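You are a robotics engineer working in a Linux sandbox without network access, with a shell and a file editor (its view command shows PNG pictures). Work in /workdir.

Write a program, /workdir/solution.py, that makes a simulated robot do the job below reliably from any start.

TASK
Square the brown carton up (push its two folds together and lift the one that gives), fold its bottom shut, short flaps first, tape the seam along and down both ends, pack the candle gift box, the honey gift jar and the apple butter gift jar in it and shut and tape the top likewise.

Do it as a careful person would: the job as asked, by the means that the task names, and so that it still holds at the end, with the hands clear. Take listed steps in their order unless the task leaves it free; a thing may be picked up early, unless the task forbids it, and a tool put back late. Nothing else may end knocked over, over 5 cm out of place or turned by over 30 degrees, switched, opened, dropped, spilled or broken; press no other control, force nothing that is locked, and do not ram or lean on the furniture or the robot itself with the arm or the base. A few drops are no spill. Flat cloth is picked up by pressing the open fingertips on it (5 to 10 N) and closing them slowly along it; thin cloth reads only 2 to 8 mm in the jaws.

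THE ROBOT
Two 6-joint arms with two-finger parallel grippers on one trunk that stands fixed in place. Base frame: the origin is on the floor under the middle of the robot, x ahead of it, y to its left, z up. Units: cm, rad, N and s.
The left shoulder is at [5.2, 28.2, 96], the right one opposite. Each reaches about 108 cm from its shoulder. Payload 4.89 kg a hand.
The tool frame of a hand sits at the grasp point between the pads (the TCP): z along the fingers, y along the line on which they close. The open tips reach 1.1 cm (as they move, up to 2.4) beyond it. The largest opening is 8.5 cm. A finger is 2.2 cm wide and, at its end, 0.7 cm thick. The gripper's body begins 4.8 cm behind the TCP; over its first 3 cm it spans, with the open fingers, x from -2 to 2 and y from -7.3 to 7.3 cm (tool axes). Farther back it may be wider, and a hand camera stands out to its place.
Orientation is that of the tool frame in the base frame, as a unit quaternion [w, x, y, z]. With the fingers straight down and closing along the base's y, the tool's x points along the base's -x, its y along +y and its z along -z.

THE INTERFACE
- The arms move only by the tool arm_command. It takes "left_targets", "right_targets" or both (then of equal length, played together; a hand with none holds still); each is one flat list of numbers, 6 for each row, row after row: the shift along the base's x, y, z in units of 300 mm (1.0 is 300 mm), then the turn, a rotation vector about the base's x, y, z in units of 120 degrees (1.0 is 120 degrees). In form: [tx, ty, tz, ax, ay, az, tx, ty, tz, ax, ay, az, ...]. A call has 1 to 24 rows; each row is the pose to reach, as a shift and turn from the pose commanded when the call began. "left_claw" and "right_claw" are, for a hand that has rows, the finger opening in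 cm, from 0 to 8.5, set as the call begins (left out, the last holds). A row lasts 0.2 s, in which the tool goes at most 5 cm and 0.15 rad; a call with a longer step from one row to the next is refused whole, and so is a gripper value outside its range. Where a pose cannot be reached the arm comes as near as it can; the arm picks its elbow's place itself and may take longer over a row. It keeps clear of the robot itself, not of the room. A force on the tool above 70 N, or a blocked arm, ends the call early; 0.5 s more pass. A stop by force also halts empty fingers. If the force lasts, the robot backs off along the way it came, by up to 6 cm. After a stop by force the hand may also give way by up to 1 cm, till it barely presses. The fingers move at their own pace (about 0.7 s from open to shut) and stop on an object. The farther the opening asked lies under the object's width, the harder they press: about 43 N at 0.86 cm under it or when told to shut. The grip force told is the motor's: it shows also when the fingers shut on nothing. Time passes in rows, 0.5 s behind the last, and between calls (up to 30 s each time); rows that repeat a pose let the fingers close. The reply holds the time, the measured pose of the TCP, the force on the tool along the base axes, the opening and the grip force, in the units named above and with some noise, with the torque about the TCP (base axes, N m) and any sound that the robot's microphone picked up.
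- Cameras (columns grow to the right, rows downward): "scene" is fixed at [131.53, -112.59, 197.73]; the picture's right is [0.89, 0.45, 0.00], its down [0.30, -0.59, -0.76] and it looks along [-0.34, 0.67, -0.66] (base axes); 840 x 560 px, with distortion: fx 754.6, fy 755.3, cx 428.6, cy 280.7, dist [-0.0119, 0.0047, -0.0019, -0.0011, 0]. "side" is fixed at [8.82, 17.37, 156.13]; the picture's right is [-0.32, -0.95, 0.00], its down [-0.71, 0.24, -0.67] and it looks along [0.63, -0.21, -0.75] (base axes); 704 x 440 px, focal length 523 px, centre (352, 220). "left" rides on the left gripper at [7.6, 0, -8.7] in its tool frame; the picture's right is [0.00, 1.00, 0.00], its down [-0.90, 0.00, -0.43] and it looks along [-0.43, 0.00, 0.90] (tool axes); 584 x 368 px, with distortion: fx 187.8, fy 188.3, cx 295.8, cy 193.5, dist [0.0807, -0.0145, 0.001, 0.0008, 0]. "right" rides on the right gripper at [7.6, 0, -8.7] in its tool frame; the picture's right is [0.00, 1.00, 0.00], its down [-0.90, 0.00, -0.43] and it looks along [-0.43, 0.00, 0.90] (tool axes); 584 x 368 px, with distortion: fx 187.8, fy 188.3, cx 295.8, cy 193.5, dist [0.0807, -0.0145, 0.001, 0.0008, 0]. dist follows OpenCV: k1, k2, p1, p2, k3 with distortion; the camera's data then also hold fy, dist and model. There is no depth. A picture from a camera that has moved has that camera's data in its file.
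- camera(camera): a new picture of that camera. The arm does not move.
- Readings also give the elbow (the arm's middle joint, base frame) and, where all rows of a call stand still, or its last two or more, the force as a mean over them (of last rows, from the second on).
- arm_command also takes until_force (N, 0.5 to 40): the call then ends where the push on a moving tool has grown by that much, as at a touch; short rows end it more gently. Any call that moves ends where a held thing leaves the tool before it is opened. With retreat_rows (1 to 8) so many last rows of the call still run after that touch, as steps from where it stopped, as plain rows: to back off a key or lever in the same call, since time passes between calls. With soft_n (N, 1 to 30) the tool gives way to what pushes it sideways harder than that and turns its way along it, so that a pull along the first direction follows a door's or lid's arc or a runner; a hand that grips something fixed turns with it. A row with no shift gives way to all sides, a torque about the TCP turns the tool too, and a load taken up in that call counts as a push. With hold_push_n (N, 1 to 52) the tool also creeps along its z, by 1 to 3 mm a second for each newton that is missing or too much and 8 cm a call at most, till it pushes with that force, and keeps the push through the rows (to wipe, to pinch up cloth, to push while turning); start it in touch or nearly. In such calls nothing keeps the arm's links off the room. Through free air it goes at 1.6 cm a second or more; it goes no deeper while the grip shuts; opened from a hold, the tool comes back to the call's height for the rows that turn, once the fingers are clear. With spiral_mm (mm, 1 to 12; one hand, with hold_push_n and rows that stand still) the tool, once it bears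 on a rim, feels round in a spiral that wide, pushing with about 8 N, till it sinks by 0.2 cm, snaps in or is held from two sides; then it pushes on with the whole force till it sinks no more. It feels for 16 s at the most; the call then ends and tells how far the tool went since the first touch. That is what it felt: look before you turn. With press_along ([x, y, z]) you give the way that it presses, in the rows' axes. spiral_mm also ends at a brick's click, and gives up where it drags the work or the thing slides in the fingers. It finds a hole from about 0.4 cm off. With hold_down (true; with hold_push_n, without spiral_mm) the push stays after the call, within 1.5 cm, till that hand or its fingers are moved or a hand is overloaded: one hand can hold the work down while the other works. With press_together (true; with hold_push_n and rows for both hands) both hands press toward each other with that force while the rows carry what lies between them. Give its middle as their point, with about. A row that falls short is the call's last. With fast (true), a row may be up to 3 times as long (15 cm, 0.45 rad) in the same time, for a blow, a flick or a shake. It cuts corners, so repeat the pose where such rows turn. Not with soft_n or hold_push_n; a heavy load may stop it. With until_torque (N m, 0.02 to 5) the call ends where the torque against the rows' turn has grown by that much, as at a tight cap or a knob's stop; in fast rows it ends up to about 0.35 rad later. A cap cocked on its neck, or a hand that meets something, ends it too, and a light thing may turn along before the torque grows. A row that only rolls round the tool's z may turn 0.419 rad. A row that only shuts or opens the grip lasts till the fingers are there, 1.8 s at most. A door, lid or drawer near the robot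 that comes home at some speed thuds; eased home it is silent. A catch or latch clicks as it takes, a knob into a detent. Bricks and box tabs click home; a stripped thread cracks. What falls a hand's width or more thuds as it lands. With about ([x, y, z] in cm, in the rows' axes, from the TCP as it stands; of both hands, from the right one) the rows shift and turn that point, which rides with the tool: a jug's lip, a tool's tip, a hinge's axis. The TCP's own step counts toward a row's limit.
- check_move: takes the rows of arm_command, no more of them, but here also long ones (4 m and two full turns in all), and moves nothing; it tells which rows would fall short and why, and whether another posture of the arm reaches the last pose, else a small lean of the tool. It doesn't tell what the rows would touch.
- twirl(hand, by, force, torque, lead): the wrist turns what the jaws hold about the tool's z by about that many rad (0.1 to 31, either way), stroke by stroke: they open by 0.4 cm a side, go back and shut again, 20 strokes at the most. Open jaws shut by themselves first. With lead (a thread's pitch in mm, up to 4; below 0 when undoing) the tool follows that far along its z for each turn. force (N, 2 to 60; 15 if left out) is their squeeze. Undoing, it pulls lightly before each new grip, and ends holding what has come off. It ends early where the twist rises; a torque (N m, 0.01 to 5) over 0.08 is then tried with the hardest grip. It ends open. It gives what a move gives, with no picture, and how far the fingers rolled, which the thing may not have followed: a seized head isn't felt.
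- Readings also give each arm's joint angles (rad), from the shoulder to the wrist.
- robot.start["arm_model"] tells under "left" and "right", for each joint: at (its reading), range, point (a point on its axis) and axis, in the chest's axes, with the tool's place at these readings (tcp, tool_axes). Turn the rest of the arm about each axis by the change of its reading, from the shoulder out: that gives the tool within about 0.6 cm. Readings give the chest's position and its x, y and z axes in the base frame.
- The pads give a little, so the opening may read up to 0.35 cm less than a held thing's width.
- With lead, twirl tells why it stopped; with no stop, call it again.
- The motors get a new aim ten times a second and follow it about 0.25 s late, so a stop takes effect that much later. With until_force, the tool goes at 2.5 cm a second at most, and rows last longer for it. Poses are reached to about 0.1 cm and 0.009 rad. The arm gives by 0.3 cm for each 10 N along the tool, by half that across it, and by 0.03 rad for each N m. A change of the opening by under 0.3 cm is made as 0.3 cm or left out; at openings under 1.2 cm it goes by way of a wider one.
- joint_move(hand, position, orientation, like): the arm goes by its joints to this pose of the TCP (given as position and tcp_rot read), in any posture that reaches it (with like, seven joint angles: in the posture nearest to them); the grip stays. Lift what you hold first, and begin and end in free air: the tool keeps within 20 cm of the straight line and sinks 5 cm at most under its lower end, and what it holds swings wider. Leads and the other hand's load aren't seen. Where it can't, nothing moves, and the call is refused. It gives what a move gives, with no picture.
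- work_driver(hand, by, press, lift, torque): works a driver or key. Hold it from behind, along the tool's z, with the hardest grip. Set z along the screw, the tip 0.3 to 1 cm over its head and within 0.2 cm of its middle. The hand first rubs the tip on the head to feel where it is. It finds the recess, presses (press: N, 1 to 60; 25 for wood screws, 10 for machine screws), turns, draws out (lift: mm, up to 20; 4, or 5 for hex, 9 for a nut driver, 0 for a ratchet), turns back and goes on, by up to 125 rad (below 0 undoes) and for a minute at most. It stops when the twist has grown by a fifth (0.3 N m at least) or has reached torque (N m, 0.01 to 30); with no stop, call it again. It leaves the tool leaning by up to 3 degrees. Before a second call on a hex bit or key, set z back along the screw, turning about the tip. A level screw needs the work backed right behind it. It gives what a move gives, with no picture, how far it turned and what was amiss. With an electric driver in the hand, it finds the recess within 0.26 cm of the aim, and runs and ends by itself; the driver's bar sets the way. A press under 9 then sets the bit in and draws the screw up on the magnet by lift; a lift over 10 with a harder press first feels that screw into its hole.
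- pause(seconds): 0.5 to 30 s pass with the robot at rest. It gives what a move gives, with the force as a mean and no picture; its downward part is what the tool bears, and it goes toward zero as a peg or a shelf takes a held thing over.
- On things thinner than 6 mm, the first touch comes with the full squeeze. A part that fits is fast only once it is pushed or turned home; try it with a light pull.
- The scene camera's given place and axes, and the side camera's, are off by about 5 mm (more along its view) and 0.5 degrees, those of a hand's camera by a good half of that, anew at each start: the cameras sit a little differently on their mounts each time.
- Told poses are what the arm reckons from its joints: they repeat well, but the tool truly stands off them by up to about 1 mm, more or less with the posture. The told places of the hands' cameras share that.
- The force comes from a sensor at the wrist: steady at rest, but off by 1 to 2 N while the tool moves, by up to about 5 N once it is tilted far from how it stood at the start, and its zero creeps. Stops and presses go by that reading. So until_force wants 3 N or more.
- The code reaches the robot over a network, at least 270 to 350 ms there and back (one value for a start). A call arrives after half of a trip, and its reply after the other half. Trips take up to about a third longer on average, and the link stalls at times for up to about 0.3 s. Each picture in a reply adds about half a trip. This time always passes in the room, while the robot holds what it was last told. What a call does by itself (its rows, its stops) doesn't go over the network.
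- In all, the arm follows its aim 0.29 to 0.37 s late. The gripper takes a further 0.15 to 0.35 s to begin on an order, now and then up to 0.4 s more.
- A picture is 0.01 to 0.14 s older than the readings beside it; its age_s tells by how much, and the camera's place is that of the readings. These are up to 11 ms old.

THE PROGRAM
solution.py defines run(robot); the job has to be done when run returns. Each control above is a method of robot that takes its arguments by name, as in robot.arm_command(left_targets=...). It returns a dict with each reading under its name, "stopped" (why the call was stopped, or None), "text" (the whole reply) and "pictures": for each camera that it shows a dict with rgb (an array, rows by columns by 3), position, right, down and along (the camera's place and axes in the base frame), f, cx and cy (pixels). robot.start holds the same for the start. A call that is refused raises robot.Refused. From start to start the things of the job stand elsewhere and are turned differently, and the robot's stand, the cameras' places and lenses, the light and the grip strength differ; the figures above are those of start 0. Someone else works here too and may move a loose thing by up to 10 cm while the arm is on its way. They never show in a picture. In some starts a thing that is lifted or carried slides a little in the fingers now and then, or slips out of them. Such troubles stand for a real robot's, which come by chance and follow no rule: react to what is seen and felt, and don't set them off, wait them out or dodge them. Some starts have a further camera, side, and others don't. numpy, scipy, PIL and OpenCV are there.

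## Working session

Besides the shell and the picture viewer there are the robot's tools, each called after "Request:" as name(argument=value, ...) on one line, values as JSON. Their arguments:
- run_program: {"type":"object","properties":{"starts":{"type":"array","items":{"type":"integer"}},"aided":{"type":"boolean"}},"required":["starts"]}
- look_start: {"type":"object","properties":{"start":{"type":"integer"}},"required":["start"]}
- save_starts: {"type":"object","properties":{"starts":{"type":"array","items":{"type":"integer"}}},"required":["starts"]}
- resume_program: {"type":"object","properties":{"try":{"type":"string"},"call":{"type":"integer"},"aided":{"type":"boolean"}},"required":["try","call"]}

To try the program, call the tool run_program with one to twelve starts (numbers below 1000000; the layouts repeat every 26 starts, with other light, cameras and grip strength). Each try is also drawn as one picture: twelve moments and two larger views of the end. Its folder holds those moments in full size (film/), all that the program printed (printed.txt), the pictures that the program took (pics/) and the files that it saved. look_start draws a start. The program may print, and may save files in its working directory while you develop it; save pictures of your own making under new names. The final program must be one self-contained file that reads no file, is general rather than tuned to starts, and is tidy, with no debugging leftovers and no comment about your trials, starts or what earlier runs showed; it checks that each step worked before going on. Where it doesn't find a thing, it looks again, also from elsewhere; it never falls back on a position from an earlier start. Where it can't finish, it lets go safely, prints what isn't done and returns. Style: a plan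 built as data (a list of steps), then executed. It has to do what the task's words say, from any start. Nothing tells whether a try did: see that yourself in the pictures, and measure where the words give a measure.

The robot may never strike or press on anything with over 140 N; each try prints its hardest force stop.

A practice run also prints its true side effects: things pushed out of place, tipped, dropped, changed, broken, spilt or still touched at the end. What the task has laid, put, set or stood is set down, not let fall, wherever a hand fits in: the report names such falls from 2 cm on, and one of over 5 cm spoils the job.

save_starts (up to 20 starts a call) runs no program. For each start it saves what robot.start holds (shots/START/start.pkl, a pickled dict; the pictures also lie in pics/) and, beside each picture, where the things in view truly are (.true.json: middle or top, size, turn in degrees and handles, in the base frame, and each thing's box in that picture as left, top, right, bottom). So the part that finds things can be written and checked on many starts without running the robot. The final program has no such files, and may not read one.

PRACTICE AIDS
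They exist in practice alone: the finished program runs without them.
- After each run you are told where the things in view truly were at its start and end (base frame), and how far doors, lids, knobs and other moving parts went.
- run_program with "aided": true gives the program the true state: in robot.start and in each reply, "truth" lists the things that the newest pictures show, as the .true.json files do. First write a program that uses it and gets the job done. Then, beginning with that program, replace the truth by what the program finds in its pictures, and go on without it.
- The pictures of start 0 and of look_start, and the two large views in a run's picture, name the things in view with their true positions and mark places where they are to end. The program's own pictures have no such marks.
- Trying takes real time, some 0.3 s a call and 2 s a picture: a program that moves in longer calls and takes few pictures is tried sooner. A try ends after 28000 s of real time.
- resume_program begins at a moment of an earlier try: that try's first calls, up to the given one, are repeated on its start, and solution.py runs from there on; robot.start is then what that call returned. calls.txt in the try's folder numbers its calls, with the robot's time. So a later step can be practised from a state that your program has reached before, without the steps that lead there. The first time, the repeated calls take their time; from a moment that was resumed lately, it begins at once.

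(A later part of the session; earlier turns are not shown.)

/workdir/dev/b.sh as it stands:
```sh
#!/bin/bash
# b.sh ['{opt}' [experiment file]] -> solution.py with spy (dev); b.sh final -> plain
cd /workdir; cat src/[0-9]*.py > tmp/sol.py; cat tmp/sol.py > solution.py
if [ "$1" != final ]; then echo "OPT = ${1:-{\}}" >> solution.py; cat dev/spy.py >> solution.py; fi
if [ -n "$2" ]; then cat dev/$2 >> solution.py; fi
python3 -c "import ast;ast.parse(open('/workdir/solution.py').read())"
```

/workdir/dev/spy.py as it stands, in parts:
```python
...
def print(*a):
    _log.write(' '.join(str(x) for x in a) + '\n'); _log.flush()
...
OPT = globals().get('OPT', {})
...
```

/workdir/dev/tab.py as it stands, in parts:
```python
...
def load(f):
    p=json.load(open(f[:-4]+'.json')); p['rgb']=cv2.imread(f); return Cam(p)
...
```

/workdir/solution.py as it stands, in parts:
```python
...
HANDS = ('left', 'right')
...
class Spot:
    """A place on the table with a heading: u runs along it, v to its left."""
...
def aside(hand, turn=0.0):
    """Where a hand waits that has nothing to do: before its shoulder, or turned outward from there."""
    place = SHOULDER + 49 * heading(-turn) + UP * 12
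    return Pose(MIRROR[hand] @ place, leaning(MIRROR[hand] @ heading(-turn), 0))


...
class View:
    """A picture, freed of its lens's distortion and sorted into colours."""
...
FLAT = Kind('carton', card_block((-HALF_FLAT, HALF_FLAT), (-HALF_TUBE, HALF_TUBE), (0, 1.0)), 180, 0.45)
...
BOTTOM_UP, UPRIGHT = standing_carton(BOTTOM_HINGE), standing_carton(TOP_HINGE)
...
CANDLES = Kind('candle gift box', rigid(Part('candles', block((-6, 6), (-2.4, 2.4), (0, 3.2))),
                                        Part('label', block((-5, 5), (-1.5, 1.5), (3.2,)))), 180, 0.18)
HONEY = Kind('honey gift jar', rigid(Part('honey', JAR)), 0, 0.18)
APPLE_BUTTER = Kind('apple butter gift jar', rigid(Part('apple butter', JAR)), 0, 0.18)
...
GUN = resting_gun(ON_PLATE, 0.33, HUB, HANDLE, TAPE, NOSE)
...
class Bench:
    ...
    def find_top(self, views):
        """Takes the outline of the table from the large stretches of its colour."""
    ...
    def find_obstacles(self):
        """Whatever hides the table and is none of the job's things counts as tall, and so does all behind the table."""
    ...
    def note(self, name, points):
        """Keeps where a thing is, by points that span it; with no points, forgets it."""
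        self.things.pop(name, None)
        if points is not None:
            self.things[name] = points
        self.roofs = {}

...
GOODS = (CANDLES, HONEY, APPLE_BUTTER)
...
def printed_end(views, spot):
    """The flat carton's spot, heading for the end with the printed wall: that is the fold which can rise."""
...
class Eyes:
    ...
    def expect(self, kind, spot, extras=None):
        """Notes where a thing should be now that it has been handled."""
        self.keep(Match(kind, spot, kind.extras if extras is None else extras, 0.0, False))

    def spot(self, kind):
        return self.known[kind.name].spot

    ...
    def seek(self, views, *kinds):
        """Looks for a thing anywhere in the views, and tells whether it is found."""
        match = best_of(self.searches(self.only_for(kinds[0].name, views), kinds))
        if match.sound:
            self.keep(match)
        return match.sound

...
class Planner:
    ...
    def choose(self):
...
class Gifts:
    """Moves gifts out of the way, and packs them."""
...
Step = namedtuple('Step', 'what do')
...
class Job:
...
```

```bash
cd /workdir; cp solution.py tmp/solution_080.py; python3 - <<'E'
import glob,os
d='runs/078_start82/'
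pics=sorted(int(os.path.basename(f)[:3]) for f in glob.glob(d+'pics/*.png') if not os.path.basename(f).startswith('000'))
cams=[l.split() for l in open(d+'calls.txt') if 'camera' in l]
print(len(pics),len(cams),[(p,c[0],c[1]) for p,c in zip(pics,cams) if p in (385,389,390,394)])
E
cat > dev/x6.py <<'E'
def _setup(j):
    d='/workdir/runs/078_start82/pics/'; b=j.bench
    def view(n,cam):
        f=d+'%03d_%s'%(n,cam); k=json.load(open(f+'.json')); k['rgb']=cv2.imread(f+'.png')[...,::-1]
        return View(k,b,1.0 if cam in HANDS else .3)
    views=[view(n,c) for n,c in ((1,'left'),(2,'right'),(3,'scene'),(4,'side'))]
    b.find_top(views); b.find_obstacles()
    views+=[view(n,c) for n,c in ((7,'left'),(8,'right'),(10,'left'),(11,'right'),(13,'scene'),(14,'side'))]
    b.find_top(views)
    for k in (FLAT,GUN,*GOODS): j.eyes.seek(views,k)
    b.find_obstacles(); j.eyes.expect(FLAT, printed_end(views, j.eyes.spot(FLAT))); j.planner.choose()
    j.eyes.fixed=['scene','side']
    for k in (CANDLES,HONEY): b.note(k.name,None)
    j.eyes.expect(APPLE_BUTTER,Spot(76,-28)); j.eyes.expect(UPRIGHT,j.planner.work,(0,0,-44,-44))
_pick=Gifts.pick
def pick(s,hand,kind):
    _pick(s,hand,kind); print('   picked',hand,'lean',s.lean,s.arms.aim[hand].p.round(1))
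Gifts.pick=pick
Job.plan=lambda j:[Step('setup',partial(_setup,j)),Step('pack',partial(j.gifts.pack,APPLE_BUTTER)),Step('away',partial(j.arms.travel,{h:aside(h) for h in HANDS})),Step('see',partial(j.eyes.take,'scene'))]
E
dev/b.sh "{}" x6.py
```

```text
103 103 [(385, '334', '910.4'), (389, '338', '920.3'), (390, '339', '920.8'), (394, '343', '933.5')]
```

Request:
resume_program(try="078_start82", call=339)

```text
start 82: the program ran to its end; ended at 1027 s after 42 calls; force stops 0; side effects: none; picture: runs/081_start82/film.png
truly, at the start (base frame, cm): brown carton middle [38.5, -50.5, 74.2], turned -88.0 degrees; candle gift box middle [45.9, -13.2, 75.6], turned -161.0 degrees; brown carton inside top [33.5, -50.7, 81.8], turned -88.0 degrees; honey gift jar middle [47.9, -29.1, 77.0], turned 128.0 degrees; apple butter gift jar middle [35.1, -27.9, 77.0], turned 146.0 degrees; brown carton left top flap middle [47.4, -46.7, 74.8], turned to 0.0 degrees (shut 90.0, open 0.0); brown carton front top flap middle [47.9, -50.2, 74.2], turned to 0.0 degrees (shut 90.0, open 0.0); brown carton left wall middle [38.4, -47.0, 74.8], turned to 2.0 degrees (shut 90.0, open 0.0); brown carton back top flap middle [48.4, -65.2, 75.1], turned to 0.0 degrees (shut 90.0, open 0.0); brown carton back wall middle [39.0, -65.5, 75.1], turned to 178.0 degrees (shut 90.0, open 0.0); brown carton left bottom flap middle [29.4, -47.4, 74.8], turned to 0.0 degrees (shut 90.0, open 0.0); brown carton front bottom flap middle [29.1, -50.9, 74.2], turned to 0.0 degrees (shut 90.0, open 0.0); brown carton right top flap middle [48.1, -68.7, 74.4], turned to -0.0 degrees (shut 90.0, open 0.0); brown carton right wall middle [39.2, -69.0, 74.4], turned to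 2.0 degrees (shut 90.0, open 0.0); brown carton back bottom flap middle [29.7, -65.9, 75.1], turned to 0.0 degrees (shut 90.0, open 0.0); leaflet middle [74.7, -66.3, 87.3], turned -81.0 degrees
truly, at the end (base frame, cm): brown carton middle [58.0, -5.3, 79.7], turned -50.0 degrees; candle gift box middle [56.7, -14.6, 76.3], turned -137.0 degrees; brown carton inside top [52.2, -10.2, 74.8], turned -50.0 degrees; honey gift jar middle [54.6, -7.8, 77.4], turned 149.0 degrees; apple butter gift jar middle [49.6, -12.3, 77.4], turned 53.0 degrees; brown carton right top flap middle [59.5, -18.8, 88.7], turned to -0.0 degrees (shut 90.0, open 0.0); brown carton back top flap middle [44.5, -17.1, 88.1], turned to -43.7 degrees (shut 90.0, open 0.0); brown carton right wall middle [59.5, -18.9, 79.7], turned to 89.0 degrees (shut 90.0, open 0.0); brown carton back wall middle [46.5, -15.4, 79.7], turned to 91.0 degrees (shut 90.0, open 0.0); leaflet middle [74.8, -66.3, 87.3], turned -82.0 degrees; brown carton right bottom flap middle [57.0, -16.0, 74.6], turned to 89.9 degrees (shut 90.0, open 0.0); brown carton front top flap middle [60.0, -3.6, 88.1], turned to -43.3 degrees (shut 90.0, open 0.0); brown carton back bottom flap middle [49.4, -12.9, 74.2], turned to 90.2 degrees (shut 90.0, open 0.0)
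truly, parts that move: brown carton left top flap turns from 90 (shut) to 0 (open) degrees: 0 at the start, 0 to 0 on the way, 0 at the end; brown carton front top flap turns from 90 (shut) to 0 (open) degrees: 0 at the start, -79.1 to 0.5 on the way, -43.3 at the end; brown carton left wall turns from 90 (shut) to 0 (open) degrees: 2 at the start, 2 to 133.5 on the way, 89 at the end; brown carton back top flap turns from 90 (shut) to 0 (open) degrees: 0 at the start, -79.9 to 1.6 on the way, -43.7 at the end; brown carton back wall turns from 90 (shut) to 0 (open) degrees: 178 at the start, 46.5 to 178 on the way, 91 at the end; brown carton left bottom flap turns from 90 (shut) to 0 (open) degrees: 0 at the start, 0 to 151.5 on the way, 89.9 at the end; brown carton front bottom flap turns from 90 (shut) to 0 (open) degrees: 0 at the start, 0 to 90.4 on the way, 90.1 at the end; brown carton right top flap turns from 90 (shut) to 0 (open) degrees: -0 at the start, -0 to -0 on the way, -0 at the end
```

```bash
cd /workdir; sed -n '/== pack/,$p' runs/081_start82/log.txt | cut -c1-120; awk '{print $1,$3,$(NF-12),$(NF-11),$(NF-10),$(NF-9),$(NF-8),$(NF-7),$(NF-6),$(NF-5),$(NF-4),$(NF-3),$(NF-2)}' runs/081_start82/forces.txt | head -0; cut -d' ' -f1,3 runs/081_start82/forces.txt | tr '\n' ';' | cut -c1-900; grep -o "^[0-9]* .* r .*" runs/081_start82/forces.txt | sed 's/ l .* r / r /' | sed -n 4,14p | cut -c1-110
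```

```text
== pack call 0 t 921
   see 3 upright 52.5 -10.5 -48 [0, -8, -42, -38] s1085.58  [-999, -999, -999, -999]
   see 7 apple  83.5 -30.6 0  s34.32 
   see 9 apple  83.3 -30.4 0  s31.05 
   picked right lean 15 [ 83.3 -30.4  82.3]
   see 23 apple  76.2 -29.9 0  s29.98 
   picked right lean 0 [ 76.2 -29.9  82.3]
   in carton 39 [ 0. -0.  0.]
== away call 39 t 1018
== see call 41 t 1026
The carton is packed and taped.
1 look_from.travel;4 pick.travel;5 pick.travel;6 look_from.travel;8 look_from.travel;10 pick.pick;11 pick.approach;13 pick.approach;15 pick.grip;16 pick.pick;17 set_down.travel;18 set_down.lower;19 lower.release;20 set_down.lower;21 pick.travel;22 look_from.travel;24 pick.pick;25 pick.approach;27 pick.approach;29 pick.grip;30 pick.pick;31 set_down.travel;32 set_down.travel;33 set_down.travel;34 set_down.lower;35 set_down.lower;36 lower.release;37 set_down.lower;38 look_from.travel;40 attempt2.travel;41 attempt2.travel;
6 946 look_from.travel r [29.1  5.8 15.3] F[1 0 0] w8.5 g0 
8 949 look_from.travel r [36.   9.8 15.3] F[ 0 -1  1] w8.5 g0 
10 950 pick.pick r [35.8  9.6 12.3] F[0 0 1] w8.5 g0 
11 953 pick.approach r [35.8  9.6  8.4] F[ 1 -1  1] w8.5 g0 
13 956 pick.approach r [35.7  9.6  5.3] F[1 0 2] w8.5 g0 
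15 959 pick.grip r [35.8  9.6  5.3] F[1 0 1] w5.4 g23 
16 960 pick.pick r [35.8  9.6  8.3] F[ 1  0 -2] w5.4 g22 
17 964 set_down.travel r [30.6  4.5  8.3] F[ 1  0 -2] w5.4 g23 
18 966 set_down.lower r [30.6  4.5  5.3] F[0 0 0] w5.4 g24 stopped in row 9 (right hand): the force on the too
19 968 lower.release r [30.5  4.5  5.3] F[1 0 1] w6.3 g0 
20 970 set_down.lower r [30.5  4.5 14.3] F[1 0 0] w6.3 g0 
```

```bash
cd /workdir; dev/b.sh final; cmp solution.py tmp/solution_080.py && echo "final build in place"; grep -c "OPT\|Spy\|open(" solution.py
```

```text
final build in place
0
```

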